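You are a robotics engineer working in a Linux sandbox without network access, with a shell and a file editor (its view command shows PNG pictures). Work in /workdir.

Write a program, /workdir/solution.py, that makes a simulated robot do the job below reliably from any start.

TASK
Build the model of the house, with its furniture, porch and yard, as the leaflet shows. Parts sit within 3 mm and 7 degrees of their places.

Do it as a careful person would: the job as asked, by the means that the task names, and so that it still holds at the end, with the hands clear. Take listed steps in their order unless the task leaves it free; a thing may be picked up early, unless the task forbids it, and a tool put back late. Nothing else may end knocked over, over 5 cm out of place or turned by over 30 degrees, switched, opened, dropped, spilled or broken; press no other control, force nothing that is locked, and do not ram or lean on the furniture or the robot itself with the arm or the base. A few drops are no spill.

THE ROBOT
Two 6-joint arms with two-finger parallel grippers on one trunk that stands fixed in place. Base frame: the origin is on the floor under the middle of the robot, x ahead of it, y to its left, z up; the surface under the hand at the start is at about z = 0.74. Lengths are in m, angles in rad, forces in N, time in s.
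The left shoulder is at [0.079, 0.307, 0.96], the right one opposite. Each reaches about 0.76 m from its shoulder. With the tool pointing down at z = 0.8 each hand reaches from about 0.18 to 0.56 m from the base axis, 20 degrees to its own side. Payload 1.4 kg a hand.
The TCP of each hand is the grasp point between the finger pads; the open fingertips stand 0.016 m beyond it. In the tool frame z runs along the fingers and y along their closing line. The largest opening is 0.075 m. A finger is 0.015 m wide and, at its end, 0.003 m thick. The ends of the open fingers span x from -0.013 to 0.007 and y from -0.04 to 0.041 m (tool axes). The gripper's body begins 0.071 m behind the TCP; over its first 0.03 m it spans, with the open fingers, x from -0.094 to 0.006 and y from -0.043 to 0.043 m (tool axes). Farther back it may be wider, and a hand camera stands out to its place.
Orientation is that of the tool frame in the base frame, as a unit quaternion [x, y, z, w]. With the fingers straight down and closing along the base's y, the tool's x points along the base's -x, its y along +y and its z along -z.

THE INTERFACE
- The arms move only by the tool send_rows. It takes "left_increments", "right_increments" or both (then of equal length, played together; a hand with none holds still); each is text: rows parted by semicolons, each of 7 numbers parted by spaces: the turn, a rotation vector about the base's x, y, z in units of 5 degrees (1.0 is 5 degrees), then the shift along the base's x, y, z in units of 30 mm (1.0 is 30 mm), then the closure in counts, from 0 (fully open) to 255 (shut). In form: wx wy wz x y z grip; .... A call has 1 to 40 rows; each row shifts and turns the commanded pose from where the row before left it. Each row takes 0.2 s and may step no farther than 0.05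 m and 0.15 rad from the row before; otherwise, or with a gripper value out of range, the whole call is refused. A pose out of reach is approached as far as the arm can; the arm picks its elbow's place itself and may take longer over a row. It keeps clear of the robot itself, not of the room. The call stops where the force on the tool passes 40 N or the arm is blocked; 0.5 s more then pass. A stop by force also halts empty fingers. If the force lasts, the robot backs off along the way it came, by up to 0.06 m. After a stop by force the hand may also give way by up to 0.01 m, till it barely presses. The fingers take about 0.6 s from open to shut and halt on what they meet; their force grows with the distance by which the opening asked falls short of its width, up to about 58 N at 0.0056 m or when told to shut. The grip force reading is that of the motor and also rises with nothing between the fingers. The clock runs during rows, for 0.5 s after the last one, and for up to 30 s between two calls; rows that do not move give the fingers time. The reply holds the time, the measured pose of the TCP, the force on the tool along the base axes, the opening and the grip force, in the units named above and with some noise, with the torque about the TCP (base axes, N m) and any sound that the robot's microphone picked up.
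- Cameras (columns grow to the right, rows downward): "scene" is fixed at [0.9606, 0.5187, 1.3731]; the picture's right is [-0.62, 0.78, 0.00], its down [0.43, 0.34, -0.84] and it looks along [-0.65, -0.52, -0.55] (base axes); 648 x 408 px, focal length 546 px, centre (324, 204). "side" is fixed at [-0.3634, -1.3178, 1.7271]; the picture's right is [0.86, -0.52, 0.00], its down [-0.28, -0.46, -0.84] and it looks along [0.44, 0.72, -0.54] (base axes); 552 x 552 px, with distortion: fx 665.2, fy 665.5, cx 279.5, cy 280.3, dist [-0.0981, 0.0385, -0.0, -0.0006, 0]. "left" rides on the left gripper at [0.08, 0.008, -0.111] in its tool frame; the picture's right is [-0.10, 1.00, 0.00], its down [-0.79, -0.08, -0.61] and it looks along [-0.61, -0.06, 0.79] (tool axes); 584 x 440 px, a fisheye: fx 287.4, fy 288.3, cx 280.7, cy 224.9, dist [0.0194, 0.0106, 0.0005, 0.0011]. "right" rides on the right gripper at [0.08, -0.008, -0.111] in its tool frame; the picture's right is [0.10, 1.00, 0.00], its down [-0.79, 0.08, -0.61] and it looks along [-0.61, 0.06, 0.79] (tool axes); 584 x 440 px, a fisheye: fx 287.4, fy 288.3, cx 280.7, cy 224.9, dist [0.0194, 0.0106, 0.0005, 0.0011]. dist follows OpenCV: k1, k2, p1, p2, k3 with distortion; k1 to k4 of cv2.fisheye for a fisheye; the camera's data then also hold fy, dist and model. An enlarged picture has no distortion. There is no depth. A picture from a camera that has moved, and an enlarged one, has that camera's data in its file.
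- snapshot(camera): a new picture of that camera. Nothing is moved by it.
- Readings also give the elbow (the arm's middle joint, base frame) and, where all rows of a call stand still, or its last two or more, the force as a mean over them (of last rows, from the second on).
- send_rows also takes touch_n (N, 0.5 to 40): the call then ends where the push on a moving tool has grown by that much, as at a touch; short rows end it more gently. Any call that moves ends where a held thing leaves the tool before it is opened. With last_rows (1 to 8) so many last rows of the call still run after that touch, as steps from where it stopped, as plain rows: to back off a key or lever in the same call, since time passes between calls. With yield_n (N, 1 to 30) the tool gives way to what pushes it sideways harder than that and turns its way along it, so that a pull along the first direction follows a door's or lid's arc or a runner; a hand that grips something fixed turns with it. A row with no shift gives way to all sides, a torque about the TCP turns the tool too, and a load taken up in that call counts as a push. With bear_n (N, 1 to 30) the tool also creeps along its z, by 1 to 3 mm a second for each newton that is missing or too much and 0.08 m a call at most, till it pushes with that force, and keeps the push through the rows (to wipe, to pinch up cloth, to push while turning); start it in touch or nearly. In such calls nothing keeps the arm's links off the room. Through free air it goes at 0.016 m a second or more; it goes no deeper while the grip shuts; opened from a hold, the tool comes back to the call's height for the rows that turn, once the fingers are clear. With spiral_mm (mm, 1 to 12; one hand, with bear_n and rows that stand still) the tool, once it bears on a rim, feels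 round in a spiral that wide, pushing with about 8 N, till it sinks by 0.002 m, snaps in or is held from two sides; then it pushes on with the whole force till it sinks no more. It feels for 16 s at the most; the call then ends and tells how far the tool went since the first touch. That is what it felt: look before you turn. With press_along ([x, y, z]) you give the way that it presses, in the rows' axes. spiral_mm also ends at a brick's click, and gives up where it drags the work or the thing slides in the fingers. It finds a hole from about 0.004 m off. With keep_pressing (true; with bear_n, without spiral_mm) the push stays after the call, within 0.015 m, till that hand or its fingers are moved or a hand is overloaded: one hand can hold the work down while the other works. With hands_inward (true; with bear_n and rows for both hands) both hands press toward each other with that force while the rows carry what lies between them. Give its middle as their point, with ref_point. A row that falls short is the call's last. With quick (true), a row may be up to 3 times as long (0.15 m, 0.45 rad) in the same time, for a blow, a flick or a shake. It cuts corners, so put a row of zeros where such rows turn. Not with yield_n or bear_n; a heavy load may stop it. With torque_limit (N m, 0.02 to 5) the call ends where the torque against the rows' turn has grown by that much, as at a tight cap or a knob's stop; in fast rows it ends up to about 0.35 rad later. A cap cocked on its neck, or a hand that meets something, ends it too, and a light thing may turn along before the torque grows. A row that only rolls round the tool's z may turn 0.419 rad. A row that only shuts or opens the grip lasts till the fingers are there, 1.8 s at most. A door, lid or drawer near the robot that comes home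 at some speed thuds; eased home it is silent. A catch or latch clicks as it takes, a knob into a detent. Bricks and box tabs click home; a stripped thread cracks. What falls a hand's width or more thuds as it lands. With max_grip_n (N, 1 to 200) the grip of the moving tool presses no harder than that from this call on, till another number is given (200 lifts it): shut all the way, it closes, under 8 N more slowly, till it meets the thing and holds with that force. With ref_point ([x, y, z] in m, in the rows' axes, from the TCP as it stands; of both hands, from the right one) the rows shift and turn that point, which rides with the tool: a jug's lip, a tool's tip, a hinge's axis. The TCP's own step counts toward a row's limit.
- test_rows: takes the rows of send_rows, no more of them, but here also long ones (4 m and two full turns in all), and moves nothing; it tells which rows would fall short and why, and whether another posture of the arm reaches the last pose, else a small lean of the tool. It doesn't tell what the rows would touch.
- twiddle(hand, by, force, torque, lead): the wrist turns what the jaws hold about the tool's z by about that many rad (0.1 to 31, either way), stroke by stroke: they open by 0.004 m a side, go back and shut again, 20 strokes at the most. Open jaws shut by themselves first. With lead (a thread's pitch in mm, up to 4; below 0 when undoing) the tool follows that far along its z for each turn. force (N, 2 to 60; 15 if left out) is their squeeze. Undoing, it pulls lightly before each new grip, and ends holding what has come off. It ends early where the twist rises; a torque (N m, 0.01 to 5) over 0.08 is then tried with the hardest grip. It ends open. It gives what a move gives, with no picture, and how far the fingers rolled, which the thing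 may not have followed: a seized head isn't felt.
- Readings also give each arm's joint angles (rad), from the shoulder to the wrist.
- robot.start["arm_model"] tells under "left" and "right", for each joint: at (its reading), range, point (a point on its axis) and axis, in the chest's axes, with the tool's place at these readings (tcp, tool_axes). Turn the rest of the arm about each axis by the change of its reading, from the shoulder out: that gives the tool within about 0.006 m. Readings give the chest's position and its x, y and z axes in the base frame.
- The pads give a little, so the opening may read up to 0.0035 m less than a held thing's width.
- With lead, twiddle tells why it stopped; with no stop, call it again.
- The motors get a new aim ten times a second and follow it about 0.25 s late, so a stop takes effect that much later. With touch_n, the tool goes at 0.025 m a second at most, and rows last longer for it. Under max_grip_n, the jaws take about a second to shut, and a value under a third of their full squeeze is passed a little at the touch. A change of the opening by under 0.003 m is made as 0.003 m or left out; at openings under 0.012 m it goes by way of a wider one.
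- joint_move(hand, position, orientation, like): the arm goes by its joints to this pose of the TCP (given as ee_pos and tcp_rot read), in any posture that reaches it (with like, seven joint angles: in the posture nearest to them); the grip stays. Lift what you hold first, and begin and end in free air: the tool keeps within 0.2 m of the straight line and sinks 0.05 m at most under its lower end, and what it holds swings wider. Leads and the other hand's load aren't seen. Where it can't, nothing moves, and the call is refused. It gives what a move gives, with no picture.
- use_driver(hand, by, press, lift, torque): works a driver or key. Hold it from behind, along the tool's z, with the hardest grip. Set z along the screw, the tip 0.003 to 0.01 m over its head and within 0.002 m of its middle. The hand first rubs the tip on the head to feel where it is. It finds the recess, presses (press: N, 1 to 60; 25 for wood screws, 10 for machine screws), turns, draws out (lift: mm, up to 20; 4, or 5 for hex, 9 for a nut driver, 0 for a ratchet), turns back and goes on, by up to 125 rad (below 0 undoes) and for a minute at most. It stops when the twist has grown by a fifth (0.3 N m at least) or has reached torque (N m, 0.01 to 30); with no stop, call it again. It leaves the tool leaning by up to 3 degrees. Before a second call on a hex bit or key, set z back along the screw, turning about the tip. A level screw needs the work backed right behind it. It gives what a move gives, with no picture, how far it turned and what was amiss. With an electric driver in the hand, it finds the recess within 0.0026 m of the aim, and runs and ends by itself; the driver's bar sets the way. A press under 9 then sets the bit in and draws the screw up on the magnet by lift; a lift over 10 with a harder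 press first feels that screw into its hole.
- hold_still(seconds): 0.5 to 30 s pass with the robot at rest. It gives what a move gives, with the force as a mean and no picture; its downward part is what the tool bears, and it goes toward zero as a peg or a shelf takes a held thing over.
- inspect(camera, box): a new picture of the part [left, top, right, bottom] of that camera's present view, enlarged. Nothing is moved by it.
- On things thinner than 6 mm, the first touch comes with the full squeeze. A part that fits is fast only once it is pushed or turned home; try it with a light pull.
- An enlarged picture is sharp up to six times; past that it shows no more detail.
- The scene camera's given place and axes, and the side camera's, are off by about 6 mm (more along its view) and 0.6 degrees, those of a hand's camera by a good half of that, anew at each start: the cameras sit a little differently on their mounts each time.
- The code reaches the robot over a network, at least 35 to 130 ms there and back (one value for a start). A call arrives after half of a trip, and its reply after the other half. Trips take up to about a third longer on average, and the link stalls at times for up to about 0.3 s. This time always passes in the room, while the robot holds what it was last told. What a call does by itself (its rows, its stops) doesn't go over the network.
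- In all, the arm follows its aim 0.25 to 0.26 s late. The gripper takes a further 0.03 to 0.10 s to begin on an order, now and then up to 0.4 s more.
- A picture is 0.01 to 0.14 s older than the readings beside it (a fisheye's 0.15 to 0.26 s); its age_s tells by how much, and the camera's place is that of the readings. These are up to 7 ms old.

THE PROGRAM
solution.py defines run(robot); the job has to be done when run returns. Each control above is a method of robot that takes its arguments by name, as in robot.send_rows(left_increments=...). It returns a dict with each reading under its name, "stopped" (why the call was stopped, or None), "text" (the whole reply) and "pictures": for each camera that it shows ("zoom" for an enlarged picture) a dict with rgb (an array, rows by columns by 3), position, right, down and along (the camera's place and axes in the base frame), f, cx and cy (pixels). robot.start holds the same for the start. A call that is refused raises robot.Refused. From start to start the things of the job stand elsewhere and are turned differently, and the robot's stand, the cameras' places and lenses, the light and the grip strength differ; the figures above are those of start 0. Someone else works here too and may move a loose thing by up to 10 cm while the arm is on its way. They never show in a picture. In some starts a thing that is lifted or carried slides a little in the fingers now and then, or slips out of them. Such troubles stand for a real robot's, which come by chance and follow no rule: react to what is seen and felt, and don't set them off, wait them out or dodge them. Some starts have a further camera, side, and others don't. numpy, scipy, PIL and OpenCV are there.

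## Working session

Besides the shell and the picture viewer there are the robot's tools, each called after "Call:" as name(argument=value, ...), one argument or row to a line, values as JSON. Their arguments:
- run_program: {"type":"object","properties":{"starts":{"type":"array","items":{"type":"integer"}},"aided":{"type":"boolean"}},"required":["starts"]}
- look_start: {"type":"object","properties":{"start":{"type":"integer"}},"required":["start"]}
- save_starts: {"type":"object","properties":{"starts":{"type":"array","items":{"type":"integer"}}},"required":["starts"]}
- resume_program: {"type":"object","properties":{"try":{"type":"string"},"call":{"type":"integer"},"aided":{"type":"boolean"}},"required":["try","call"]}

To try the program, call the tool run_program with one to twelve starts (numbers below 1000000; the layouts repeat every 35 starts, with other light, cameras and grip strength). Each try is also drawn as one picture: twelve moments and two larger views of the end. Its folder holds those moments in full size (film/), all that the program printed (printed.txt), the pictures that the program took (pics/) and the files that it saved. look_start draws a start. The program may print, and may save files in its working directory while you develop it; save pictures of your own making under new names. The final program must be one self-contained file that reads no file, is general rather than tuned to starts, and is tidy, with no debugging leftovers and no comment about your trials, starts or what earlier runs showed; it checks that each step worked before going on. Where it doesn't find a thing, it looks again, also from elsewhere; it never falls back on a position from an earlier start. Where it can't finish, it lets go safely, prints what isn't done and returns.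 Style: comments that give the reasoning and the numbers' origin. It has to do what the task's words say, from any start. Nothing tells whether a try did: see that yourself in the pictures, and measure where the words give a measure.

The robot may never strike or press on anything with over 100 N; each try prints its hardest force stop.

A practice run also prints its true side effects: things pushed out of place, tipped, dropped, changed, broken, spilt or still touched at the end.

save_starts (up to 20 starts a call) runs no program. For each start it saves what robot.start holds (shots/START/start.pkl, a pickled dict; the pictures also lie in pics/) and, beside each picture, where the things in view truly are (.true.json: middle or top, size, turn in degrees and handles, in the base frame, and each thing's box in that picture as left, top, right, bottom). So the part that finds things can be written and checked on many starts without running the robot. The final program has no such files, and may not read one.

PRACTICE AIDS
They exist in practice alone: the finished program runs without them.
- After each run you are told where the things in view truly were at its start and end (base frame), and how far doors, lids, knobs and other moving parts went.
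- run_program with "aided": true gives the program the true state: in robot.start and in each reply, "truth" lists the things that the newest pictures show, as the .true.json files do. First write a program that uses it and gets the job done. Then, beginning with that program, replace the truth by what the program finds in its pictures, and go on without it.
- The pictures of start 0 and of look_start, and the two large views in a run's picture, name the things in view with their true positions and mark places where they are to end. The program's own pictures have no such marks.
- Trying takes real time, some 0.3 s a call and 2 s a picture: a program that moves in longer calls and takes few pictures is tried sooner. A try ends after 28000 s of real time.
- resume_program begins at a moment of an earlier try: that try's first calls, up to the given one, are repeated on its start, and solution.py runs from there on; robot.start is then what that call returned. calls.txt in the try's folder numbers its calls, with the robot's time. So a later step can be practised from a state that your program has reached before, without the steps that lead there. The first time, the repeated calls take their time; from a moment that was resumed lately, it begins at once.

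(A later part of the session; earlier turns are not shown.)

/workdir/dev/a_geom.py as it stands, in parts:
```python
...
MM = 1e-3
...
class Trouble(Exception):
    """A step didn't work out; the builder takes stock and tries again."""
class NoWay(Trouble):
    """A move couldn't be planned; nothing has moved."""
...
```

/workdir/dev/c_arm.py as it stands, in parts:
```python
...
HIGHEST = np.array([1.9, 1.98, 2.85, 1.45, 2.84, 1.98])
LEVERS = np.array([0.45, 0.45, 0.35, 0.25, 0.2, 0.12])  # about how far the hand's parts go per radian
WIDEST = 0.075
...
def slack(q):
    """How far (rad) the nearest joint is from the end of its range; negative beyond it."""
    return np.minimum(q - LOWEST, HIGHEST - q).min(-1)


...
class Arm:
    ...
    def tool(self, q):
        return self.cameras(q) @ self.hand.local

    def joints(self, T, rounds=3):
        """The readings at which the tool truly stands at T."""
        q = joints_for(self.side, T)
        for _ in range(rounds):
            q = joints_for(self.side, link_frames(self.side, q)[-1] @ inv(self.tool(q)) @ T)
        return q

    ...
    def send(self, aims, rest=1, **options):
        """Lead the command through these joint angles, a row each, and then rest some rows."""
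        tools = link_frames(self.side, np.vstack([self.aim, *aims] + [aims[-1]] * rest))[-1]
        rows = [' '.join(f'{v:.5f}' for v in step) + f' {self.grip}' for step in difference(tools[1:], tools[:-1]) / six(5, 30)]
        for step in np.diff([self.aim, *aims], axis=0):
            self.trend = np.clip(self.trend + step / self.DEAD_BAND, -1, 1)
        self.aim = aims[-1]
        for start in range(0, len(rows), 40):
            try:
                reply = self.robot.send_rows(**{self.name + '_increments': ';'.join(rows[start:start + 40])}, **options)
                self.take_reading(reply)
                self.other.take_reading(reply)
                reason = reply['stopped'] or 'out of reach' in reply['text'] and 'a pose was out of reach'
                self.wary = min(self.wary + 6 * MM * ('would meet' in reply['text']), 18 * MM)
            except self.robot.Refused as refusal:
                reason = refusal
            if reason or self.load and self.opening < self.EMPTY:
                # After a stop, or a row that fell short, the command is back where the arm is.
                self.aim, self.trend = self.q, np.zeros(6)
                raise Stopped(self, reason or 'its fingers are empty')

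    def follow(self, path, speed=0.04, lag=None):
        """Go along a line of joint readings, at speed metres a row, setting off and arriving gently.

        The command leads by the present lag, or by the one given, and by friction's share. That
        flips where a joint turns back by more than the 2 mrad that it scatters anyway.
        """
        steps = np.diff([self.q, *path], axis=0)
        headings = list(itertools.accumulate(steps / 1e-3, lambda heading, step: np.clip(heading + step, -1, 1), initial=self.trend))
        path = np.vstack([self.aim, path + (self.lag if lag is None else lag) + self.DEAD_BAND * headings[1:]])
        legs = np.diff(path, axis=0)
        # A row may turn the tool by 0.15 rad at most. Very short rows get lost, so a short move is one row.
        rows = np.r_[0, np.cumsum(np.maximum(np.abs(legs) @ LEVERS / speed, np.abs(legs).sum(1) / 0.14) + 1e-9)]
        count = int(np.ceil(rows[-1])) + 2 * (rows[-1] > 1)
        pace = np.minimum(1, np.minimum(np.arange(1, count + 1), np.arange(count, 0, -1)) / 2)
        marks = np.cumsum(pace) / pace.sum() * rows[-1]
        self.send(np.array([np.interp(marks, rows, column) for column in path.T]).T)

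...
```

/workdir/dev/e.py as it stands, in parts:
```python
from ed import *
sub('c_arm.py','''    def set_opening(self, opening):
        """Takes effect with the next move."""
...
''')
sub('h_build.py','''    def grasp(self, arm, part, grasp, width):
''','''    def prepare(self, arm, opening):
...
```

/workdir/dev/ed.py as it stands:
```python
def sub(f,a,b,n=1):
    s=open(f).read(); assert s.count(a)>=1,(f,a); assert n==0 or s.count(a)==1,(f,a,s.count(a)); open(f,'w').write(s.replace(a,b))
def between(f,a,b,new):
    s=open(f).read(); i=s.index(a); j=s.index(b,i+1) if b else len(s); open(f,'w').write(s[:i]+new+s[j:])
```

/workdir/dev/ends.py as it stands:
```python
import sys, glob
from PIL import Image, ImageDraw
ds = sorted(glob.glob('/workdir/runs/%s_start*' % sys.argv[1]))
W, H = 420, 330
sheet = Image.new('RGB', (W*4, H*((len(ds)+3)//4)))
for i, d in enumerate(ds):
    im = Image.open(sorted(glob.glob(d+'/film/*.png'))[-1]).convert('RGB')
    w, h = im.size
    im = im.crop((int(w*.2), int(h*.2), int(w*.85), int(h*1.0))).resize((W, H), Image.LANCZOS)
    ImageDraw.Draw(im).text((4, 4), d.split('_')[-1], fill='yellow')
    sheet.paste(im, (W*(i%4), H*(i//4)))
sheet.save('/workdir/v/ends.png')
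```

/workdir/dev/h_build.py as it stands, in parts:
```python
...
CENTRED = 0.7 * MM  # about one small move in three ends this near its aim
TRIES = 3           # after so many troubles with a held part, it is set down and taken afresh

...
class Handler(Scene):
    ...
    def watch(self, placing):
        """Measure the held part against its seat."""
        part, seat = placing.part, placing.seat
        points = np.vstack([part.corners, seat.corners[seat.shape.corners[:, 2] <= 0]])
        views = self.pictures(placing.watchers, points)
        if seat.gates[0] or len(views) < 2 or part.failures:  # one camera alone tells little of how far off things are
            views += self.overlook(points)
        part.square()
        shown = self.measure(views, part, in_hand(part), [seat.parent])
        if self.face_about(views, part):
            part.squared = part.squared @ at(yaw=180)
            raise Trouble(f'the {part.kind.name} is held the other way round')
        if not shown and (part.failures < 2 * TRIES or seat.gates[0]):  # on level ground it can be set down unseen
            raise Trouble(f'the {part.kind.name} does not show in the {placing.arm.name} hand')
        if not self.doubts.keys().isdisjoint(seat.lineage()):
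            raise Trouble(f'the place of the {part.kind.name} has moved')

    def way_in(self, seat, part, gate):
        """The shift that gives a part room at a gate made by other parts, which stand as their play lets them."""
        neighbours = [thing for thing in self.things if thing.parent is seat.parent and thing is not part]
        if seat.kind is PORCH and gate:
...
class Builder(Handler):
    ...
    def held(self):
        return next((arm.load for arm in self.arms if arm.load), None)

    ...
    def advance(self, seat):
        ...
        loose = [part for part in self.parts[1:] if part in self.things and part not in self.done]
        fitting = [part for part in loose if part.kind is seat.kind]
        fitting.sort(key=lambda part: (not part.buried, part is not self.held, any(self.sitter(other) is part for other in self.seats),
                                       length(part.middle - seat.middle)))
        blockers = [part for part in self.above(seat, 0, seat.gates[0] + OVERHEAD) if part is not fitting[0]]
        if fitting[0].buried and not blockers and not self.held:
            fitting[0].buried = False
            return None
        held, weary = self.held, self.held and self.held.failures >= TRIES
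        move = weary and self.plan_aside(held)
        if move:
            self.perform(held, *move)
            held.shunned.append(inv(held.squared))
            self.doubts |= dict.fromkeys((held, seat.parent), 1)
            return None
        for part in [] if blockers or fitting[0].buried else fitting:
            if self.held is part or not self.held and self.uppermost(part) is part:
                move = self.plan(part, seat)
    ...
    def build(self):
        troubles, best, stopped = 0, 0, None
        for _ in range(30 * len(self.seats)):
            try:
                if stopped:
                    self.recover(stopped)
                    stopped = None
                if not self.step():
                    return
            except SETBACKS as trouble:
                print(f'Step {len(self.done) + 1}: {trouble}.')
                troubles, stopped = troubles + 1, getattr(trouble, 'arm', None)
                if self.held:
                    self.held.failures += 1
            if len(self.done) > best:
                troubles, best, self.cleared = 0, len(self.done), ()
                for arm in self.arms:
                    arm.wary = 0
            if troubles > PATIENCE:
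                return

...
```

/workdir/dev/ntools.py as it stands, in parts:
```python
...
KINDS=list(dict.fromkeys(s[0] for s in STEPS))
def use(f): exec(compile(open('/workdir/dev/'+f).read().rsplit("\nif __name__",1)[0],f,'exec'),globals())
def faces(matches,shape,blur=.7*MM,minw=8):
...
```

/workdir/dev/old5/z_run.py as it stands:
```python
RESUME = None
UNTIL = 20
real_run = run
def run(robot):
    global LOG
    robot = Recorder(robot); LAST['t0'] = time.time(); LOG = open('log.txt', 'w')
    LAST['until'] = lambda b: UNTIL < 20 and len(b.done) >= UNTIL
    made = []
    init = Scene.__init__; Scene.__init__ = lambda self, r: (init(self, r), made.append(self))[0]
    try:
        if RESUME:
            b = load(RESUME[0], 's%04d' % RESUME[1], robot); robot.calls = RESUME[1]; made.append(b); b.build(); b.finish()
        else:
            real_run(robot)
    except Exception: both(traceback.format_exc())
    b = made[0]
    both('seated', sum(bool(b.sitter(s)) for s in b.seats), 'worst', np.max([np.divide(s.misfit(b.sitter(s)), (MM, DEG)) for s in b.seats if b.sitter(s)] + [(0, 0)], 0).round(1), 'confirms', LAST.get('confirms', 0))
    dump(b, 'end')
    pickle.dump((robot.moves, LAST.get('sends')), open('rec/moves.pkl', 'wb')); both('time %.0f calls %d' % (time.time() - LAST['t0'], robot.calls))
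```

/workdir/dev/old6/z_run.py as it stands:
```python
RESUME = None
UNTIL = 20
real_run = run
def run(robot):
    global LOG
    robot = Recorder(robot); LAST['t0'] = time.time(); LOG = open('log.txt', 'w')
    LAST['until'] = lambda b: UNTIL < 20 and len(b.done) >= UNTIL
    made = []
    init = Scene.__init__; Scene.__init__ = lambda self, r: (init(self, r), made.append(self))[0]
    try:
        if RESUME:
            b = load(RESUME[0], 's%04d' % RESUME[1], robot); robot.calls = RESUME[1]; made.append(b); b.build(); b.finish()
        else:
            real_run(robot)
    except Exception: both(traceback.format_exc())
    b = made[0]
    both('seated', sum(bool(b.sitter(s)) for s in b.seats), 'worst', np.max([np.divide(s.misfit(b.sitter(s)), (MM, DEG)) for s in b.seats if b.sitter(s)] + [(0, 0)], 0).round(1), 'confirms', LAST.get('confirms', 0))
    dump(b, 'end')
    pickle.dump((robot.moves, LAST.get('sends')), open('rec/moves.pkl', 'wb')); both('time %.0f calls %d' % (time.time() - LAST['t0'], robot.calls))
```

```bash
cd /workdir/dev; cat > /tmp/p.py <<'E'
import sys; sys.path.insert(0,'/workdir/dev')
from ed import *
sub('c_arm.py',"""        path = np.vstack([self.aim, path + (self.lag if lag is None else lag) + self.DEAD_BAND * headings[1:]])
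""","""        path = path + (self.lag if lag is None else lag) + self.DEAD_BAND * headings[1:]
        # Past the straight elbow, a command for more reach would give less; so it stops short of that.
        path = np.vstack([self.aim, path + (STRAIGHTEST - path[:, 2:3]).clip(0) * SHORTER])
""")
sub('c_arm.py',"""LEVERS = np""","""STRAIGHTEST = 0.38  # the elbow's least command; what reach is left there is about a millimetre
SHORTER = np.array([0, -0.49, 1, -0.51, 0, 0])  # bending the elbow thus draws the hand straight toward the shoulder
LEVERS = np""")
sub('c_arm.py',"""                self.wary = min(self.wary + 6 * MM * ('would meet' in reply['text']), 18 * MM)
""","""                if 'would meet' in reply['text']:
                    self.wary = self.other.wary = min(self.wary + 9 * MM, 18 * MM)
""")
sub('h_build.py',"""            raise Trouble(f'the place of the {part.kind.name} has moved')
""","""            raise Trouble(f'the place of the {part.kind.name} has moved')
        # A part that has turned in the fingers by a few degrees needs the wrist centimetres elsewhere.
        if slack(placing.arm.joints(placing.tool(placing.height))) < -0.08:
            raise NoWay(f'the {part.kind.name} sits askew in the fingers')
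""")
sub('h_build.py',"""        held, weary = self.held, self.held and self.held.failures >= TRIES
""","""        held, weary = self.held, self.held and self.held.failures // TRIES % 2
""")
sub('h_build.py',"""TRIES = 3           # after so many troubles with a held part, it is set down and taken afresh""",
"""TRIES = 3           # after so many troubles with a held part, as many tries go to setting it down, to take it afresh""")
sub('h_build.py',"""(part.failures < 2 * TRIES or seat.gates[0])""","""(part.failures <= TRIES or seat.gates[0])""")
sub('h_build.py',"""                if self.held:
                    self.held.failures += 1
""","""                if self.held and (stopped is None or stopped.load):
                    self.held.failures += 1
""")
E
python3 /tmp/p.py; grep -n "class Trouble" -A22 a_geom.py; cat z_run.py; cat mk; grep -n "failures" *_*.py | grep -v old
```

```text
26:class Trouble(Exception):
27-    """A step didn't work out; the builder takes stock and tries again."""
28-
29-
30-class NoWay(Trouble):
31-    """A move couldn't be planned; nothing has moved."""
32-
33-
34-class Stopped(Trouble):
35-    """An arm didn't get to the end of its move."""
36-
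37-    def __init__(self, arm, reason):
38-        super().__init__(f'the {arm.name} arm stopped: {reason}')
39-        self.arm = arm
40-
41-
42-# ----------------------------------------------------------------------------------------------
43-# Poses are 4 x 4 matrices, or stacks of them. A change of pose is six numbers: a turn, a shift.
44-# ----------------------------------------------------------------------------------------------
45-
46-def turn(vector):
47-    vector = np.array(vector, float)
48-    if vector.ndim == 1:
RESUME = None
UNTIL = 20
MOST = 2000
real_run = run
def run(robot):
    global LOG
    robot = Recorder(robot); LAST['t0'] = time.time(); LOG = open('log.txt', 'w')
    LAST['until'] = lambda b: UNTIL < 20 and len(b.done) >= UNTIL or robot.calls > MOST
    made = []
    init = Scene.__init__; Scene.__init__ = lambda self, r: (init(self, r), made.append(self))[0]
    try:
        if RESUME:
            b = load(RESUME[0], 's%04d' % RESUME[1], robot); robot.calls = RESUME[1]; made.append(b); b.build(); b.finish()
        else:
            real_run(robot)
    except Exception: both(traceback.format_exc())
    b = made[0]
    both('seated', sum(bool(b.sitter(s)) for s in b.seats), 'worst', np.max([np.divide(s.misfit(b.sitter(s)), (MM, DEG)) for s in b.seats if b.sitter(s)] + [(0, 0)], 0).round(1), 'confirms', LAST.get('confirms', 0))
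    dump(b, 'end')
    pickle.dump((robot.moves, LAST.get('sends')), open('rec/moves.pkl', 'wb')); both('time %.0f calls %d mem %d' % (time.time() - LAST['t0'], robot.calls, peak()))
#!/bin/sh
cd /workdir/dev; cat a_geom.py b_parts.py c_arm.py d_fit.py e_find.py f_plan.py g_eyes.py $(ls h_build.py 2>/dev/null) z_log.py ${1:-z_run.py} > ../solution.py; python3 -m pyflakes ../solution.py 2>/dev/null; python3 -c "exec(compile(open('../solution.py').read(),'s','exec'),{'__name__':'sol'})"
f_plan.py:26:        self.stalls = self.misses = self.failures = 0  # the troubles in planning for it, in taking it and while it is held
h_build.py:115:        arm.load, part.squared, part.misses, part.failures = part, inv(grasp), 0, 0
h_build.py:139:        if seat.gates[0] or len(views) < 2 or part.failures:  # one camera alone tells little of how far off things are
h_build.py:146:        if not shown and (part.failures <= TRIES or seat.gates[0]):  # on level ground it can be set down unseen
h_build.py:379:        held, weary = self.held, self.held and self.held.failures // TRIES % 2
h_build.py:469:                    self.held.failures += 1
```

```bash
cd /workdir/dev; ls ../runs/037_start213/rec | grep '^s07'; sed -e "s#^RESUME = None#RESUME = ('/workdir/runs/037_start213', 721)#; s/^UNTIL = 20/UNTIL = 15/" z_run.py > z_tmp.py; ./mk z_tmp.py; head -3 z_tmp.py; sed -n 718,724p ../runs/037_start213/calls.txt | cut -c1-150
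```

```text
s0713.pkl
s0720.pkl
s0721.pkl
s0765.pkl
s0774.pkl
s0781.pkl
s0787.pkl
s0795.pkl
RESUME = ('/workdir/runs/037_start213', 721)
UNTIL = 15
MOST = 2000
718 1598.1 s send_rows
719 1600.0 s send_rows
720 1602.0 s send_rows
721 1609.3 s send_rows
722 1624.9 s send_rows
723 1628.4 s send_rows
724 1633.4 s send_rows
```

Call:
resume_program(
  try="037_start213",
  call=721,
)

```text
start 213: the program ran to its end; ended at 1847 s after 100 calls; force stops 0; side effects: none; picture: runs/038_start213/film.png
truly, at the start (base frame, m): model lawn base middle [0.345, -0.05, 0.76], turned -90.0 degrees; brick doorway wall middle [0.245, 0.2, 0.788], turned -90.0 degrees; long brick wall middle [0.335, 0.2, 0.788], turned -90.0 degrees; short brick wall middle [0.44, 0.135, 0.788], turned 0.0 degrees; short brick wall middle [0.44, 0.225, 0.788], turned 0.0 degrees; long blue wall middle [0.2, 0.2, 0.788], turned -90.0 degrees; long blue wall middle [0.29, 0.2, 0.788], turned -90.0 degrees; short blue wall middle [0.44, 0.18, 0.788], turned 0.0 degrees; short blue wall middle [0.44, 0.27, 0.788], turned 0.0 degrees; tiny dining table middle [0.215, 0.335, 0.764], turned -90.0 degrees; tiny sofa middle [0.532, 0.362, 0.76], turned 135.0 degrees; tiny bed middle [0.367, 0.406, 0.762], turned 18.0 degrees; porch column middle [0.47, -0.44, 0.785], turned -90.0 degrees; porch column middle [0.26, -0.44, 0.785], turned -90.0 degrees; porch roof middle [0.468, 0.437, 0.752], turned -98.0 degrees; model tree middle [0.315, -0.44, 0.786], turned -90.0 degrees
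truly, at the end (base frame, m): model lawn base middle [0.345, -0.05, 0.76], turned -90.0 degrees; brick doorway wall middle [0.321, -0.05, 0.798], turned -90.0 degrees; long brick wall middle [0.425, -0.05, 0.798], turned -90.0 degrees; short brick wall middle [0.373, -0.122, 0.798], turned 0.0 degrees; short brick wall middle [0.373, 0.022, 0.798], turned 0.0 degrees; long blue wall middle [0.2, 0.2, 0.788], turned -90.0 degrees; long blue wall middle [0.322, -0.05, 0.871], turned -90.0 degrees; short blue wall middle [0.44, 0.18, 0.788], turned 0.0 degrees; short blue wall middle [0.44, 0.27, 0.788], turned 0.0 degrees; tiny dining table middle [0.373, -0.082, 0.778], turned -90.0 degrees; tiny sofa middle [0.385, -0.022, 0.778], turned -90.0 degrees; tiny bed middle [0.374, -0.093, 0.851], turned -90.0 degrees; porch column middle [0.293, -0.069, 0.795], turned 90.0 degrees; porch column middle [0.293, -0.031, 0.795], turned 0.0 degrees; porch roof middle [0.293, -0.05, 0.833], turned 90.0 degrees; model tree middle [0.279, 0.05, 0.796], turned -67.0 degrees
TROUBLE c729 step 14 the bed sits askew in the fingers
seated 15 worst [1.2 2. ] confirms 0
time 202 calls 821 mem 209
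```

```bash
cd /workdir/dev; ./mk; python3 ends.py 037
```

```text
(no output)
```

View /workdir/v/ends.png

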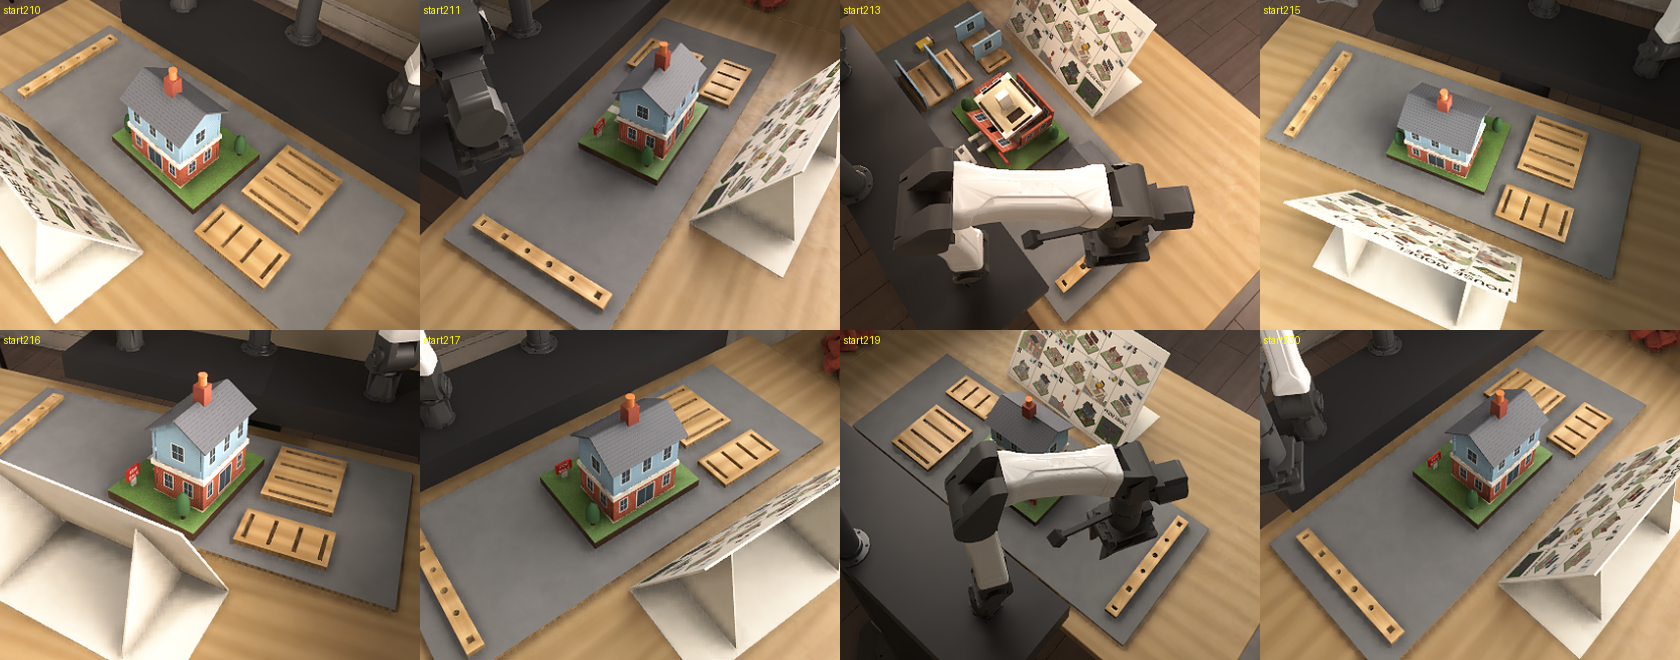

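Call:
run_program(
  starts=[257,258,259,261,268,273,274,275],
)

```text
start 257: the program ran to its end; ended at 2488 s after 1018 calls; force stops 0; side effects: none; picture: runs/039_start257/film.png
truly, at the start (base frame, m): model lawn base middle [0.345, -0.05, 0.76], turned -90.0 degrees; brick doorway wall middle [0.245, 0.2, 0.788], turned -90.0 degrees; long brick wall middle [0.335, 0.2, 0.788], turned -90.0 degrees; short brick wall middle [0.44, 0.135, 0.788], turned 0.0 degrees; short brick wall middle [0.44, 0.225, 0.788], turned 0.0 degrees; long blue wall middle [0.2, 0.2, 0.788], turned -90.0 degrees; long blue wall middle [0.29, 0.2, 0.788], turned -90.0 degrees; short blue wall middle [0.44, 0.18, 0.788], turned 0.0 degrees; short blue wall middle [0.44, 0.27, 0.788], turned 0.0 degrees; tiny dining table middle [0.215, 0.335, 0.764], turned -90.0 degrees; tiny sofa middle [0.499, 0.415, 0.755], turned 8.0 degrees; tiny bed middle [0.363, 0.323, 0.764], turned 160.0 degrees; porch column middle [0.47, -0.44, 0.785], turned -90.0 degrees; porch column middle [0.26, -0.44, 0.785], turned -90.0 degrees; porch roof middle [0.513, 0.344, 0.761], turned 164.0 degrees; model tree middle [0.315, -0.44, 0.786], turned -90.0 degrees
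truly, at the end (base frame, m): model lawn base middle [0.345, -0.05, 0.76], turned -90.0 degrees; brick doorway wall middle [0.321, -0.05, 0.798], turned -90.0 degrees; long brick wall middle [0.425, -0.05, 0.798], turned -90.0 degrees; short brick wall middle [0.373, -0.122, 0.798], turned 0.0 degrees; short brick wall middle [0.373, 0.022, 0.798], turned 0.0 degrees; long blue wall middle [0.425, -0.049, 0.871], turned -90.0 degrees; long blue wall middle [0.321, -0.049, 0.871], turned -90.0 degrees; short blue wall middle [0.373, -0.121, 0.871], turned 0.0 degrees; short blue wall middle [0.373, 0.023, 0.871], turned 0.0 degrees; tiny dining table middle [0.373, -0.082, 0.778], turned -90.0 degrees; tiny sofa middle [0.385, -0.022, 0.778], turned -90.0 degrees; tiny bed middle [0.374, -0.091, 0.851], turned -90.0 degrees; porch column middle [0.293, -0.069, 0.795], turned 90.0 degrees; porch column middle [0.293, -0.031, 0.795], turned 0.0 degrees; porch roof middle [0.293, -0.05, 0.833], turned 89.0 degrees; model tree middle [0.279, 0.05, 0.796], turned -46.0 degrees
 RESEAT c683 upper_flo 2.2 0.2
seated 20 worst [2.  2.5] confirms 12
time 2423 calls 1018 mem 440

start 258: the program ran to its end; ended at 2445 s after 1072 calls; force stops 0; side effects: none; picture: runs/039_start258/film.png
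truly, at the start (base frame, m): model lawn base middle [0.395, -0.1, 0.76], turned -90.0 degrees; brick doorway wall middle [0.295, 0.15, 0.788], turned -90.0 degrees; long brick wall middle [0.385, 0.15, 0.788], turned -90.0 degrees; short brick wall middle [0.49, 0.085, 0.788], turned 0.0 degrees; short brick wall middle [0.49, 0.175, 0.788], turned 0.0 degrees; long blue wall middle [0.25, 0.15, 0.788], turned -90.0 degrees; long blue wall middle [0.34, 0.15, 0.788], turned -90.0 degrees; short blue wall middle [0.49, 0.13, 0.788], turned 0.0 degrees; short blue wall middle [0.49, 0.22, 0.788], turned 0.0 degrees; tiny dining table middle [0.265, 0.285, 0.764], turned -90.0 degrees; tiny sofa middle [0.396, 0.365, 0.755], turned 176.0 degrees; tiny bed middle [0.53, 0.284, 0.764], turned 42.0 degrees; porch column middle [0.52, -0.49, 0.785], turned -90.0 degrees; porch column middle [0.31, -0.49, 0.785], turned -90.0 degrees; porch roof middle [0.547, 0.348, 0.761], turned -163.0 degrees; model tree middle [0.365, -0.49, 0.786], turned -90.0 degrees
truly, at the end (base frame, m): model lawn base middle [0.395, -0.1, 0.76], turned -90.0 degrees; brick doorway wall middle [0.371, -0.1, 0.798], turned -90.0 degrees; long brick wall middle [0.475, -0.1, 0.798], turned -90.0 degrees; short brick wall middle [0.423, -0.172, 0.798], turned 0.0 degrees; short brick wall middle [0.423, -0.028, 0.798], turned 0.0 degrees; long blue wall middle [0.476, -0.1, 0.871], turned -90.0 degrees; long blue wall middle [0.371, -0.1, 0.871], turned -90.0 degrees; short blue wall middle [0.423, -0.173, 0.871], turned 0.0 degrees; short blue wall middle [0.423, -0.029, 0.871], turned 0.0 degrees; tiny dining table middle [0.423, -0.132, 0.778], turned -90.0 degrees; tiny sofa middle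 [0.435, -0.072, 0.778], turned -89.0 degrees; tiny bed middle [0.424, -0.143, 0.851], turned -90.0 degrees; porch column middle [0.343, -0.119, 0.795], turned -90.0 degrees; porch column middle [0.343, -0.081, 0.795], turned 0.0 degrees; porch roof middle [0.343, -0.1, 0.833], turned -90.0 degrees; model tree middle [0.329, 0.0, 0.796], turned 46.0 degrees
TROUBLE c224 step 2 the table did not go in
seated 20 worst [1.8 2.9] confirms 13
time 2359 calls 1072 mem 439

start 259: the program ran to its end; ended at 2499 s after 1025 calls; force stops 0; side effects: none; picture: runs/039_start259/film.png
truly, at the start (base frame, m): model lawn base middle [0.345, -0.05, 0.76], turned -90.0 degrees; brick doorway wall middle [0.245, 0.2, 0.788], turned -90.0 degrees; long brick wall middle [0.335, 0.2, 0.788], turned -90.0 degrees; short brick wall middle [0.44, 0.135, 0.788], turned 0.0 degrees; short brick wall middle [0.44, 0.225, 0.788], turned 0.0 degrees; long blue wall middle [0.2, 0.2, 0.788], turned -90.0 degrees; long blue wall middle [0.29, 0.2, 0.788], turned -90.0 degrees; short blue wall middle [0.44, 0.18, 0.788], turned 0.0 degrees; short blue wall middle [0.44, 0.27, 0.788], turned 0.0 degrees; tiny dining table middle [0.215, 0.335, 0.764], turned -90.0 degrees; tiny sofa middle [0.496, 0.368, 0.764], turned 169.0 degrees; tiny bed middle [0.385, 0.43, 0.755], turned -91.0 degrees; porch column middle [0.47, -0.44, 0.785], turned -90.0 degrees; porch column middle [0.26, -0.44, 0.785], turned -90.0 degrees; porch roof middle [0.542, 0.308, 0.757], turned -158.0 degrees; model tree middle [0.322, -0.412, 0.782], turned -86.0 degrees
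truly, at the end (base frame, m): model lawn base middle [0.345, -0.05, 0.76], turned -90.0 degrees; brick doorway wall middle [0.321, -0.05, 0.798], turned -90.0 degrees; long brick wall middle [0.425, -0.05, 0.798], turned -90.0 degrees; short brick wall middle [0.373, -0.122, 0.798], turned 0.0 degrees; short brick wall middle [0.373, 0.022, 0.798], turned 0.0 degrees; long blue wall middle [0.425, -0.05, 0.871], turned -90.0 degrees; long blue wall middle [0.321, -0.05, 0.871], turned -90.0 degrees; short blue wall middle [0.373, -0.122, 0.871], turned 0.0 degrees; short blue wall middle [0.373, 0.023, 0.871], turned 0.0 degrees; tiny bed middle [0.374, -0.092, 0.851], turned -89.0 degrees; porch column middle [0.293, -0.069, 0.795], turned 0.0 degrees; porch column middle [0.293, -0.031, 0.795], turned 0.0 degrees; porch roof middle [0.293, -0.05, 0.833], turned 90.0 degrees; model tree middle [0.279, 0.05, 0.796], turned 95.0 degrees; model tree middle [0.407, -0.158, 0.796], turned -159.0 degrees; tiny yard sign middle [0.275, -0.138, 0.787], turned -90.0 degrees
TROUBLE c734 step 16 the right arm has no free way
TROUBLE c735 step 16 the right arm has no free way
TROUBLE c736 step 16 the right arm has no free way
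TROUBLE c737 step 16 the right arm has no free way
TROUBLE c738 step 16 the right arm has no free way
TROUBLE c739 step 16 the right arm has no free way
TROUBLE c740 step 16 the right arm has no free way
TROUBLE c741 step 16 the right arm has no free way
TROUBLE c742 step 16 the right arm has no free way
seated 20 worst [1.8 3.4] confirms 12
time 2361 calls 1025 mem 442

start 261: the program ran to its end; ended at 2620 s after 1078 calls; force stops 0; side effects: none; picture: runs/039_start261/film.png
truly, at the start (base frame, m): model lawn base middle [0.384, -0.101, 0.76], turned -92.0 degrees; brick doorway wall middle [0.291, 0.151, 0.788], turned -92.0 degrees; long brick wall middle [0.381, 0.149, 0.788], turned -92.0 degrees; short brick wall middle [0.484, 0.081, 0.788], turned -2.0 degrees; short brick wall middle [0.486, 0.171, 0.788], turned -2.0 degrees; long blue wall middle [0.246, 0.153, 0.788], turned -92.0 degrees; long blue wall middle [0.336, 0.15, 0.788], turned -92.0 degrees; short blue wall middle [0.485, 0.126, 0.788], turned -2.0 degrees; short blue wall middle [0.487, 0.216, 0.788], turned -2.0 degrees; tiny dining table middle [0.264, 0.287, 0.764], turned -92.0 degrees; tiny sofa middle [0.562, 0.362, 0.755], turned -35.0 degrees; tiny bed middle [0.376, 0.313, 0.764], turned 137.0 degrees; porch column middle [0.498, -0.495, 0.785], turned -92.0 degrees; porch column middle [0.288, -0.489, 0.785], turned -92.0 degrees; porch roof middle [0.486, 0.34, 0.761], turned -174.0 degrees; model tree middle [0.343, -0.49, 0.786], turned -92.0 degrees
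truly, at the end (base frame, m): model lawn base middle [0.384, -0.101, 0.76], turned -92.0 degrees; brick doorway wall middle [0.359, -0.1, 0.798], turned -92.0 degrees; long brick wall middle [0.464, -0.103, 0.798], turned -92.0 degrees; short brick wall middle [0.41, -0.174, 0.798], turned -2.0 degrees; short brick wall middle [0.413, -0.03, 0.798], turned -2.0 degrees; long blue wall middle [0.464, -0.105, 0.871], turned -92.0 degrees; long blue wall middle [0.36, -0.102, 0.871], turned -92.0 degrees; short blue wall middle [0.41, -0.175, 0.871], turned -2.0 degrees; short blue wall middle [0.414, -0.031, 0.871], turned -2.0 degrees; tiny dining table middle [0.411, -0.134, 0.778], turned 88.0 degrees; tiny sofa middle [0.424, -0.075, 0.778], turned -92.0 degrees; tiny bed middle [0.411, -0.145, 0.851], turned -92.0 degrees; porch column middle [0.331, -0.119, 0.795], turned 89.0 degrees; porch column middle [0.332, -0.081, 0.795], turned 88.0 degrees; porch roof middle [0.331, -0.1, 0.833], turned -92.0 degrees; model tree middle [0.32, 0.001, 0.796], turned -46.0 degrees
 RESEAT c614 upper_flo 1.7 0.2
 RESEAT c797 upper_flo 1.5 0.2
 RESEAT c881 upper_flo 1.4 0.4
seated 20 worst [1.9 2.1] confirms 14
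time 2362 calls 1078 mem 385

start 268: the program ran to its end; ended at 2370 s after 1047 calls; force stops 0; side effects: none; picture: runs/039_start268/film.png
truly, at the start (base frame, m): model lawn base middle [0.445, -0.1, 0.76], turned -90.0 degrees; brick doorway wall middle [0.345, 0.15, 0.788], turned -90.0 degrees; long brick wall middle [0.435, 0.15, 0.788], turned -90.0 degrees; short brick wall middle [0.54, 0.085, 0.788], turned 0.0 degrees; short brick wall middle [0.54, 0.175, 0.788], turned 0.0 degrees; long blue wall middle [0.3, 0.15, 0.788], turned -90.0 degrees; long blue wall middle [0.39, 0.15, 0.788], turned -90.0 degrees; short blue wall middle [0.54, 0.13, 0.788], turned 0.0 degrees; short blue wall middle [0.54, 0.22, 0.788], turned 0.0 degrees; tiny dining table middle [0.342, 0.275, 0.764], turned 143.0 degrees; tiny sofa middle [0.546, 0.368, 0.759], turned -142.0 degrees; tiny bed middle [0.514, 0.296, 0.764], turned -127.0 degrees; porch column middle [0.57, -0.49, 0.785], turned -90.0 degrees; porch column middle [0.36, -0.49, 0.785], turned -90.0 degrees; porch roof middle [0.643, 0.34, 0.757], turned -139.0 degrees; model tree middle [0.405, -0.466, 0.782], turned 81.0 degrees
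truly, at the end (base frame, m): model lawn base middle [0.445, -0.1, 0.76], turned -90.0 degrees; brick doorway wall middle [0.421, -0.1, 0.798], turned -90.0 degrees; long brick wall middle [0.525, -0.1, 0.798], turned -90.0 degrees; short brick wall middle [0.473, -0.172, 0.798], turned 0.0 degrees; short brick wall middle [0.473, -0.028, 0.798], turned 0.0 degrees; long blue wall middle [0.526, -0.1, 0.871], turned -90.0 degrees; long blue wall middle [0.421, -0.1, 0.871], turned -90.0 degrees; short blue wall middle [0.474, -0.172, 0.871], turned 0.0 degrees; short blue wall middle [0.473, -0.028, 0.871], turned 0.0 degrees; tiny dining table middle [0.473, -0.132, 0.778], turned 90.0 degrees; tiny sofa middle [0.485, -0.072, 0.778], turned -90.0 degrees; tiny bed middle [0.474, -0.142, 0.851], turned -90.0 degrees; porch column middle [0.393, -0.119, 0.795], turned 0.0 degrees; porch column middle [0.393, -0.081, 0.795], turned 90.0 degrees; porch roof middle [0.393, -0.1, 0.833], turned -90.0 degrees; model tree middle [0.379, 0.0, 0.796], turned -131.0 degrees
seated 20 worst [2.1 2.6] confirms 10
time 2228 calls 1047 mem 385

start 273: the program ran to its end; ended at 2314 s after 929 calls; force stops 0; side effects: none; picture: runs/039_start273/film.png
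truly, at the start (base frame, m): model lawn base middle [0.357, 0.002, 0.76], turned 2.0 degrees; brick doorway wall middle [0.245, 0.2, 0.788], turned -90.0 degrees; long brick wall middle [0.335, 0.2, 0.788], turned -90.0 degrees; short brick wall middle [0.44, 0.135, 0.788], turned 0.0 degrees; short brick wall middle [0.44, 0.225, 0.788], turned 0.0 degrees; long blue wall middle [0.2, 0.2, 0.788], turned -90.0 degrees; long blue wall middle [0.29, 0.2, 0.788], turned -90.0 degrees; short blue wall middle [0.44, 0.18, 0.788], turned 0.0 degrees; short blue wall middle [0.44, 0.27, 0.788], turned 0.0 degrees; tiny dining table middle [0.215, 0.335, 0.764], turned -90.0 degrees; tiny sofa middle [0.499, 0.431, 0.755], turned 158.0 degrees; tiny bed middle [0.539, 0.336, 0.755], turned 0.0 degrees; porch column middle [0.47, -0.44, 0.785], turned -90.0 degrees; porch column middle [0.26, -0.44, 0.785], turned -90.0 degrees; porch roof middle [0.29, 0.407, 0.76], turned -120.0 degrees; model tree middle [0.298, -0.407, 0.782], turned 98.0 degrees
truly, at the end (base frame, m): model lawn base middle [0.357, 0.002, 0.76], turned 2.0 degrees; brick doorway wall middle [0.358, -0.022, 0.798], turned 1.0 degrees; long brick wall middle [0.355, 0.082, 0.798], turned 2.0 degrees; short brick wall middle [0.428, 0.032, 0.798], turned -88.0 degrees; short brick wall middle [0.284, 0.028, 0.798], turned -89.0 degrees; long blue wall middle [0.354, 0.082, 0.871], turned 1.0 degrees; long blue wall middle [0.357, -0.022, 0.871], turned 1.0 degrees; short blue wall middle [0.428, 0.032, 0.871], turned -89.0 degrees; short blue wall middle [0.284, 0.028, 0.871], turned -88.0 degrees; tiny dining table middle [0.388, 0.031, 0.778], turned -178.0 degrees; tiny sofa middle [0.328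, 0.041, 0.778], turned 2.0 degrees; porch column middle [0.377, -0.05, 0.795], turned 2.0 degrees; porch column middle [0.339, -0.051, 0.795], turned -89.0 degrees; porch roof middle [0.359, -0.05, 0.833], turned -179.0 degrees; model tree middle [0.259, -0.067, 0.796], turned -106.0 degrees; model tree middle [0.463, 0.067, 0.796], turned -69.0 degrees
seated 20 worst [2.  2.6] confirms 15
time 2097 calls 929 mem 441

start 274: the program ran to its end; ended at 2263 s after 928 calls; force stops 0; side effects: none; picture: runs/039_start274/film.png
truly, at the start (base frame, m): model lawn base middle [0.337, -0.052, 0.76], turned 94.0 degrees; brick doorway wall middle [0.245, 0.2, 0.788], turned -90.0 degrees; long brick wall middle [0.335, 0.2, 0.788], turned -90.0 degrees; short brick wall middle [0.44, 0.135, 0.788], turned 0.0 degrees; short brick wall middle [0.44, 0.225, 0.788], turned 0.0 degrees; long blue wall middle [0.2, 0.2, 0.788], turned -90.0 degrees; long blue wall middle [0.29, 0.2, 0.788], turned -90.0 degrees; short blue wall middle [0.44, 0.18, 0.788], turned 0.0 degrees; short blue wall middle [0.44, 0.27, 0.788], turned 0.0 degrees; tiny dining table middle [0.242, 0.34, 0.764], turned 48.0 degrees; tiny sofa middle [0.357, 0.428, 0.755], turned 39.0 degrees; tiny bed middle [0.45, 0.317, 0.764], turned -141.0 degrees; porch column middle [0.47, -0.44, 0.785], turned -90.0 degrees; porch column middle [0.26, -0.44, 0.785], turned -90.0 degrees; porch roof middle [0.535, 0.381, 0.752], turned -79.0 degrees; model tree middle [0.315, -0.44, 0.786], turned -90.0 degrees
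truly, at the end (base frame, m): model lawn base middle [0.337, -0.052, 0.76], turned 94.0 degrees; brick doorway wall middle [0.361, -0.05, 0.798], turned -86.0 degrees; long brick wall middle [0.257, -0.058, 0.798], turned -86.0 degrees; short brick wall middle [0.304, 0.018, 0.798], turned 4.0 degrees; short brick wall middle [0.314, -0.126, 0.798], turned 4.0 degrees; long blue wall middle [0.257, -0.058, 0.871], turned -86.0 degrees; long blue wall middle [0.362, -0.051, 0.871], turned -86.0 degrees; short blue wall middle [0.305, 0.018, 0.871], turned 4.0 degrees; short blue wall middle [0.315, -0.126, 0.871], turned 4.0 degrees; tiny dining table middle [0.307, -0.022, 0.778], turned -86.0 degrees; tiny sofa middle [0.299, -0.083, 0.778], turned 94.0 degrees; tiny bed middle [0.306, -0.012, 0.851], turned 94.0 degrees; porch column middle [0.39, -0.068, 0.795], turned 4.0 degrees; porch column middle [0.387, -0.03, 0.795], turned -86.0 degrees; porch roof middle [0.389, -0.049, 0.833], turned -86.0 degrees; model tree middle [0.268, 0.052, 0.796], turned 23.0 degrees
seated 20 worst [1.8 2.7] confirms 14
time 2063 calls 928 mem 386

start 275: the program ran to its end; ended at 2391 s after 993 calls; force stops 0; side effects: none; picture: runs/039_start275/film.png
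truly, at the start (base frame, m): model lawn base middle [0.345, -0.05, 0.76], turned -90.0 degrees; brick doorway wall middle [0.245, 0.2, 0.788], turned -90.0 degrees; long brick wall middle [0.335, 0.2, 0.788], turned -90.0 degrees; short brick wall middle [0.44, 0.135, 0.788], turned 0.0 degrees; short brick wall middle [0.44, 0.225, 0.788], turned 0.0 degrees; long blue wall middle [0.2, 0.2, 0.788], turned -90.0 degrees; long blue wall middle [0.29, 0.2, 0.788], turned -90.0 degrees; short blue wall middle [0.44, 0.18, 0.788], turned 0.0 degrees; short blue wall middle [0.44, 0.27, 0.788], turned 0.0 degrees; tiny dining table middle [0.229, 0.408, 0.762], turned 175.0 degrees; tiny sofa middle [0.38, 0.408, 0.762], turned 127.0 degrees; tiny bed middle [0.474, 0.343, 0.764], turned -141.0 degrees; porch column middle [0.47, -0.44, 0.785], turned -90.0 degrees; porch column middle [0.26, -0.44, 0.785], turned -90.0 degrees; porch roof middle [0.303, 0.382, 0.761], turned -95.0 degrees; model tree middle [0.315, -0.44, 0.786], turned -90.0 degrees
truly, at the end (base frame, m): model lawn base middle [0.345, -0.05, 0.76], turned -90.0 degrees; brick doorway wall middle [0.321, -0.05, 0.798], turned -90.0 degrees; long brick wall middle [0.425, -0.05, 0.798], turned -90.0 degrees; short brick wall middle [0.373, -0.122, 0.798], turned 0.0 degrees; short brick wall middle [0.373, 0.022, 0.798], turned 0.0 degrees; long blue wall middle [0.425, -0.05, 0.871], turned -90.0 degrees; long blue wall middle [0.321, -0.049, 0.871], turned -90.0 degrees; short blue wall middle [0.373, -0.122, 0.871], turned 0.0 degrees; short blue wall middle [0.373, 0.022, 0.871], turned 0.0 degrees; tiny dining table middle [0.373, -0.082, 0.778], turned 90.0 degrees; tiny sofa middle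 [0.385, -0.022, 0.778], turned -90.0 degrees; tiny bed middle [0.373, -0.092, 0.851], turned -89.0 degrees; porch column middle [0.293, -0.069, 0.795], turned 90.0 degrees; porch column middle [0.293, -0.031, 0.795], turned 0.0 degrees; porch roof middle [0.293, -0.05, 0.833], turned -90.0 degrees; model tree middle [0.279, 0.05, 0.796], turned -23.0 degrees
seated 20 worst [1.4 2.3] confirms 14
time 2236 calls 993 mem 386
```

```bash
cd /workdir/dev; python3 ends.py 039; ./lg 039_start259 725 760 | cut -c1-200 | head -70; ./lg 039_start258 195 226 | cut -c1-170 | grep -v fixed | head -60
```

```text
  m139 c727 p[263, 264, 265] ok 1.4s lawn_base 0.67/354 long_blue 0.73/490 | cam[0 -0.2 0 0.1 0 0.1] cam[0 0 0 0.1 -0.1 0 ] cam[0 0 -0.1 1.9 -1 0.2] long_blue[0.2 0 0.4 0 -0.1 -0.1]
     rel [0.2 -0.1 0.1 -0.4 0.2 0.7]
   fix c728 1 [0 0.1 0 0.1 0.4 1.2] lead [4 6 -10 -2 0 6] F [-2 1 0]
   fix c729 1 [0.1 0.1 0 0.4 0.1 -0.2] lead [4 2 0 -13 6 6] F [-1 2 1]
   glide c731 45 [-0.1 0.1 -0.3 -2.1 -0.7 1.3] lead [0 -3 -14 4 0 2] F [-1 1 -1]
  m140 c733 p[266, 267] ok 2.2s lawn_base 0.66/282 long_blue 0.75/295 | cam[0.1 0 -0.1 -0.2 -0.2 0 ] cam[0 0 0 -0.1 0 0 ] long_blue[-0.7 0.1 0 0.2 -0.1 0 ]
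     rel [-0.7 0.1 0.1 0.3 -0.4 0 ]
  result [-0.7 0.1 0.1 0.3 -0.4 0 ] misfit 0.9 0.7
STEP c733 t1623 mem 442
 TAKE c733 left long_blue (198.1 183.7 761.1 yaw 91.0 lean 0.1) width 6.0 lean 20 [0 0 46]
TROUBLE c734 step 16 the right arm has no free way
STEP c734 t1630 mem 442
 TAKE c734 left long_blue (198.1 183.7 761.1 yaw 91.0 lean 0.1) width 6.0 lean 20 [14 0 46]
TROUBLE c735 step 16 the right arm has no free way
STEP c735 t1639 mem 442
 TAKE c735 left long_blue (198.1 183.7 761.1 yaw 91.0 lean 0.1) width 6.0 lean 20 [28 0 46]
TROUBLE c736 step 16 the right arm has no free way
STEP c736 t1649 mem 442
 TAKE c736 left long_blue (198.1 183.7 761.1 yaw 91.0 lean 0.1) width 6.0 lean 30 [-14 0 46]
TROUBLE c737 step 16 the right arm has no free way
STEP c737 t1664 mem 442
 TAKE c737 left long_blue (198.1 183.7 761.1 yaw 91.0 lean 0.1) width 6.0 lean 20 [42 0 46]
TROUBLE c738 step 16 the right arm has no free way
STEP c738 t1677 mem 442
 TAKE c738 left long_blue (198.1 183.7 761.1 yaw 91.0 lean 0.1) width 6.0 lean 30 [-28 0 46]
TROUBLE c739 step 16 the right arm has no free way
STEP c739 t1690 mem 442
 TAKE c739 left long_blue (198.1 183.7 761.1 yaw 91.0 lean 0.1) width 6.0 lean 20 [56 0 46]
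TROUBLE c740 step 16 the right arm has no free way
STEP c740 t1701 mem 442
 TAKE c740 left long_blue (198.1 183.7 761.1 yaw 91.0 lean 0.1) width 6.0 lean 30 [0 0 54]
TROUBLE c741 step 16 the right arm has no free way
STEP c741 t1714 mem 442
 TAKE c741 left long_blue (198.1 183.7 761.1 yaw 91.0 lean 0.1) width 6.0 lean 30 [0 0 46]
TROUBLE c742 step 16 the right arm has no free way
STEP c742 t1729 mem 442
 TAKE c742 left long_blue (198.1 183.7 761.1 yaw 91.0 lean 0.1) width 6.0 lean 20 [14 0 46]
   travel left 4 24.3s [0.5 -0.2 0.1 3.7 -0.3 2.2]
  m141 c748 p[268] ok 0.9s lawn_base 0.63/94 long_blue 0.55/61 | cam[0 0 0.1 -0.4 0.5 0.1] long_blue[0.1 -0.3 0.1 0.9 0.4 0.4]
   fix c749 4 [0 0 -0.1 0.4 0.1 0.1] lead [-1 -6 1 -6 -9 0] F [2 1 1]
   glide c750 38 [-0.1 0.4 -0.1 -0.2 0.3 -0.4] lead [5 -3 4 -10 2 12] F [0 0 2]
   fix c751 2 [-0.1 0 -0.1 1.2 0.9 0.9] lead [14 -5 7 -13 4 23] F [0 0 0]
   fix c752 2 [0 0 0.3 -1 0.7 -0.9] lead [12 -4 -1 -6 2 15] F [5 0 -1]
   fix c753 2 [0.1 0.2 -0.1 -1.7 1 -0.7] lead [14 2 -10 -1 1 14] F [-1 0 1]
   fix c754 2 [0.1 0.1 0 0.3 -0.9 -0.4] lead [6 -6 -6 -4 -2 13] F [4 1 -1]
   shut 5.3 32.3 [-0.1 0 -0.2 0.1 -0.3 0 ]
   glide c756 19 [0 -0.1 -0.1 -1.1 0.4 1.4] lead [9 -6 -6 -6 0 18] F [1 0 -1]
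STEP c756 t1767 mem 442
 PUT c756 left long_blue seat (427.4 -61.4 844.7 yaw 91.2 lean 0.3) lean 20
   travel left 2 10.3s [0 0 -0.5 -2.1 -2.8 -0.6]
   travel right 3 9.1s [-0.2 0.3 0.3 -0.6 0 -3.4]
   fixed 0.71 [0 0 0 -0.1 0.7 0.7]
   fixed 0.71 [0 0 0 0 0 0]
  m51 c195 p[80, 81, 82] ok 4.2s lawn_base 0.72/1036 table 0.73/635 | cam[0 0 -0.1 -0.2 -0.3 -0.4] cam[0 0 0 -0.1 0.1 0.2] cam[0.2 0.2 0.1 3.1 -1.2 -1.7] table[-0.4 -0.1 
     rel [0.1 -0.2 0.2 0.6 0.6 11.4]
   glide c196 9 [-0.4 -0.3 -0.1 1.2 -1.1 4.2] lead [2 7 0 0 0 -3] F [0 1 1]
   glide c197 4 [-0.3 -0.3 0 1.1 -0.9 3.8] lead [2 13 1 1 3 1] F [1 0 2]
   glide c198 6 [0.1 0.1 0 0 0.1 -1.5] lead [1 -13 -5 8 5 0] F [1 0 -1]
  m52 c201 p[83, 84, 85] ok 1.9s lawn_base 0.73/1037 table 0.72/626 | cam[0 0 0 -0.2 -0.3 0 ] cam[0 0 0 0.1 0.2 0.1] cam[0.2 0.2 0 3.4 -2 -2.1] table[-0.4 0.1 0.3 0.1 0 -
     rel [-0.1 0.1 0 -0.1 0.1 10 ]
   glide c202 8 [-0.1 -0.2 0 0.5 -0.7 4 ] lead [1 3 6 -7 2 2] F [0 0 0]
   glide c203 4 [-0.1 -0.2 0 0.4 -0.5 2.7] lead [0 7 8 -10 -2 0] F [1 0 3]
   glide c204 7 [0.2 0.2 0 -0.8 0.5 -1.4] lead [1 -13 -7 8 -3 -3] F [0 -1 -1]
  m53 c207 p[86, 87, 88] ok 3.4s lawn_base 0.73/1040 table 0.72/616 | cam[0 -0.1 0 0.2 0 0.4] cam[0 0 0 0.1 0.1 0.1] cam[0 0.2 0.1 3.1 1.3 -1.1] table[-0.3 0 0.5 0 0 0 ]
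     rel [-0.1 0.2 -0.1 -0.5 -0.5 10.6]
   glide c208 9 [-0.4 -0.2 -0.1 0.6 -1.4 4.8] lead [1 3 4 -6 0 3] F [0 1 1]
   glide c209 5 [0 0 -0.1 0.4 -0.7 0.6] lead [1 -14 0 3 4 3] F [2 -1 -1]
  m54 c212 p[89, 90, 91] ok 3.2s lawn_base 0.73/1047 table 0.75/635 | cam[0 0 0 0.1 0 0.1] cam[0 0 0 -0.1 0 0.2] cam[0.1 0.2 0.1 3.5 -0.1 -1.5] table[-0.3 -0.1 0.4 0 0 0 
     rel [0.1 -0.1 0 0.7 0.4 12.2]
   glide c213 10 [-0.3 -0.2 0.2 0.4 -0.8 3.9] lead [-1 6 1 -2 2 -2] F [1 -1 1]
   glide c214 4 [0 0 -0.2 0.1 -0.5 3 ] lead [0 7 4 -4 2 -4] F [0 0 2]
   glide c215 6 [0.2 0.2 -0.1 -0.8 0.8 -2.7] lead [1 -16 -2 3 4 6] F [0 0 0]
  m55 c218 p[92, 93, 94] ok 1.2s lawn_base 0.72/1071 table 0.72/600 | cam[0 0 0 -0.1 0 0.2] cam[0 0 0 0.1 0 -0.1] cam[0.1 0.2 0.1 2.6 -0.3 -1.8] table[-0.3 0 0.4 -0.1 0 0
     rel [-0.2 0.2 -0.2 -0.9 -0.7 9 ]
   fix c219 3 [-0.3 -0.3 0.2 2.6 -1.1 3.2] lead [4 -14 10 -7 2 2] F [5 -7 -2]
   fix c220 4 [0.1 -0.1 0 -0.3 1.6 -0.2] lead [2 -6 -1 -1 -2 0] F [0 0 -1]
   fix c221 2 [0 0 0.1 0.3 0.1 2 ] lead [2 2 -2 2 -4 2] F [-2 2 0]
   fix c222 2 [0 0 0 0.1 0.1 1.5] lead [3 3 7 -11 -2 1] F [-1 1 0]
   glide c223 11 [-0.1 -0.2 0 0.1 0 -2.1] lead [2 5 -5 4 -1 1] F [1 -1 2]
   glide c224 24 [0 0.1 -0.1 -0.5 -0.5 1.9] lead [3 -4 -5 5 0 0] F [-1 -1 -1]
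TROUBLE c224 step 2 the table did not go in
STEP c224 t605 mem 439
 PUT c224 left table seat (416.9 -129.9 771.3 yaw -90.2 lean 0.1) lean 32
   travel left 1 1.0s [0.2 0.2 0 -0.8 0.8 -2.6]
   travel right 1 1.1s [-0.1 0.1 0.1 0.3 -0.3 -1.1]
```

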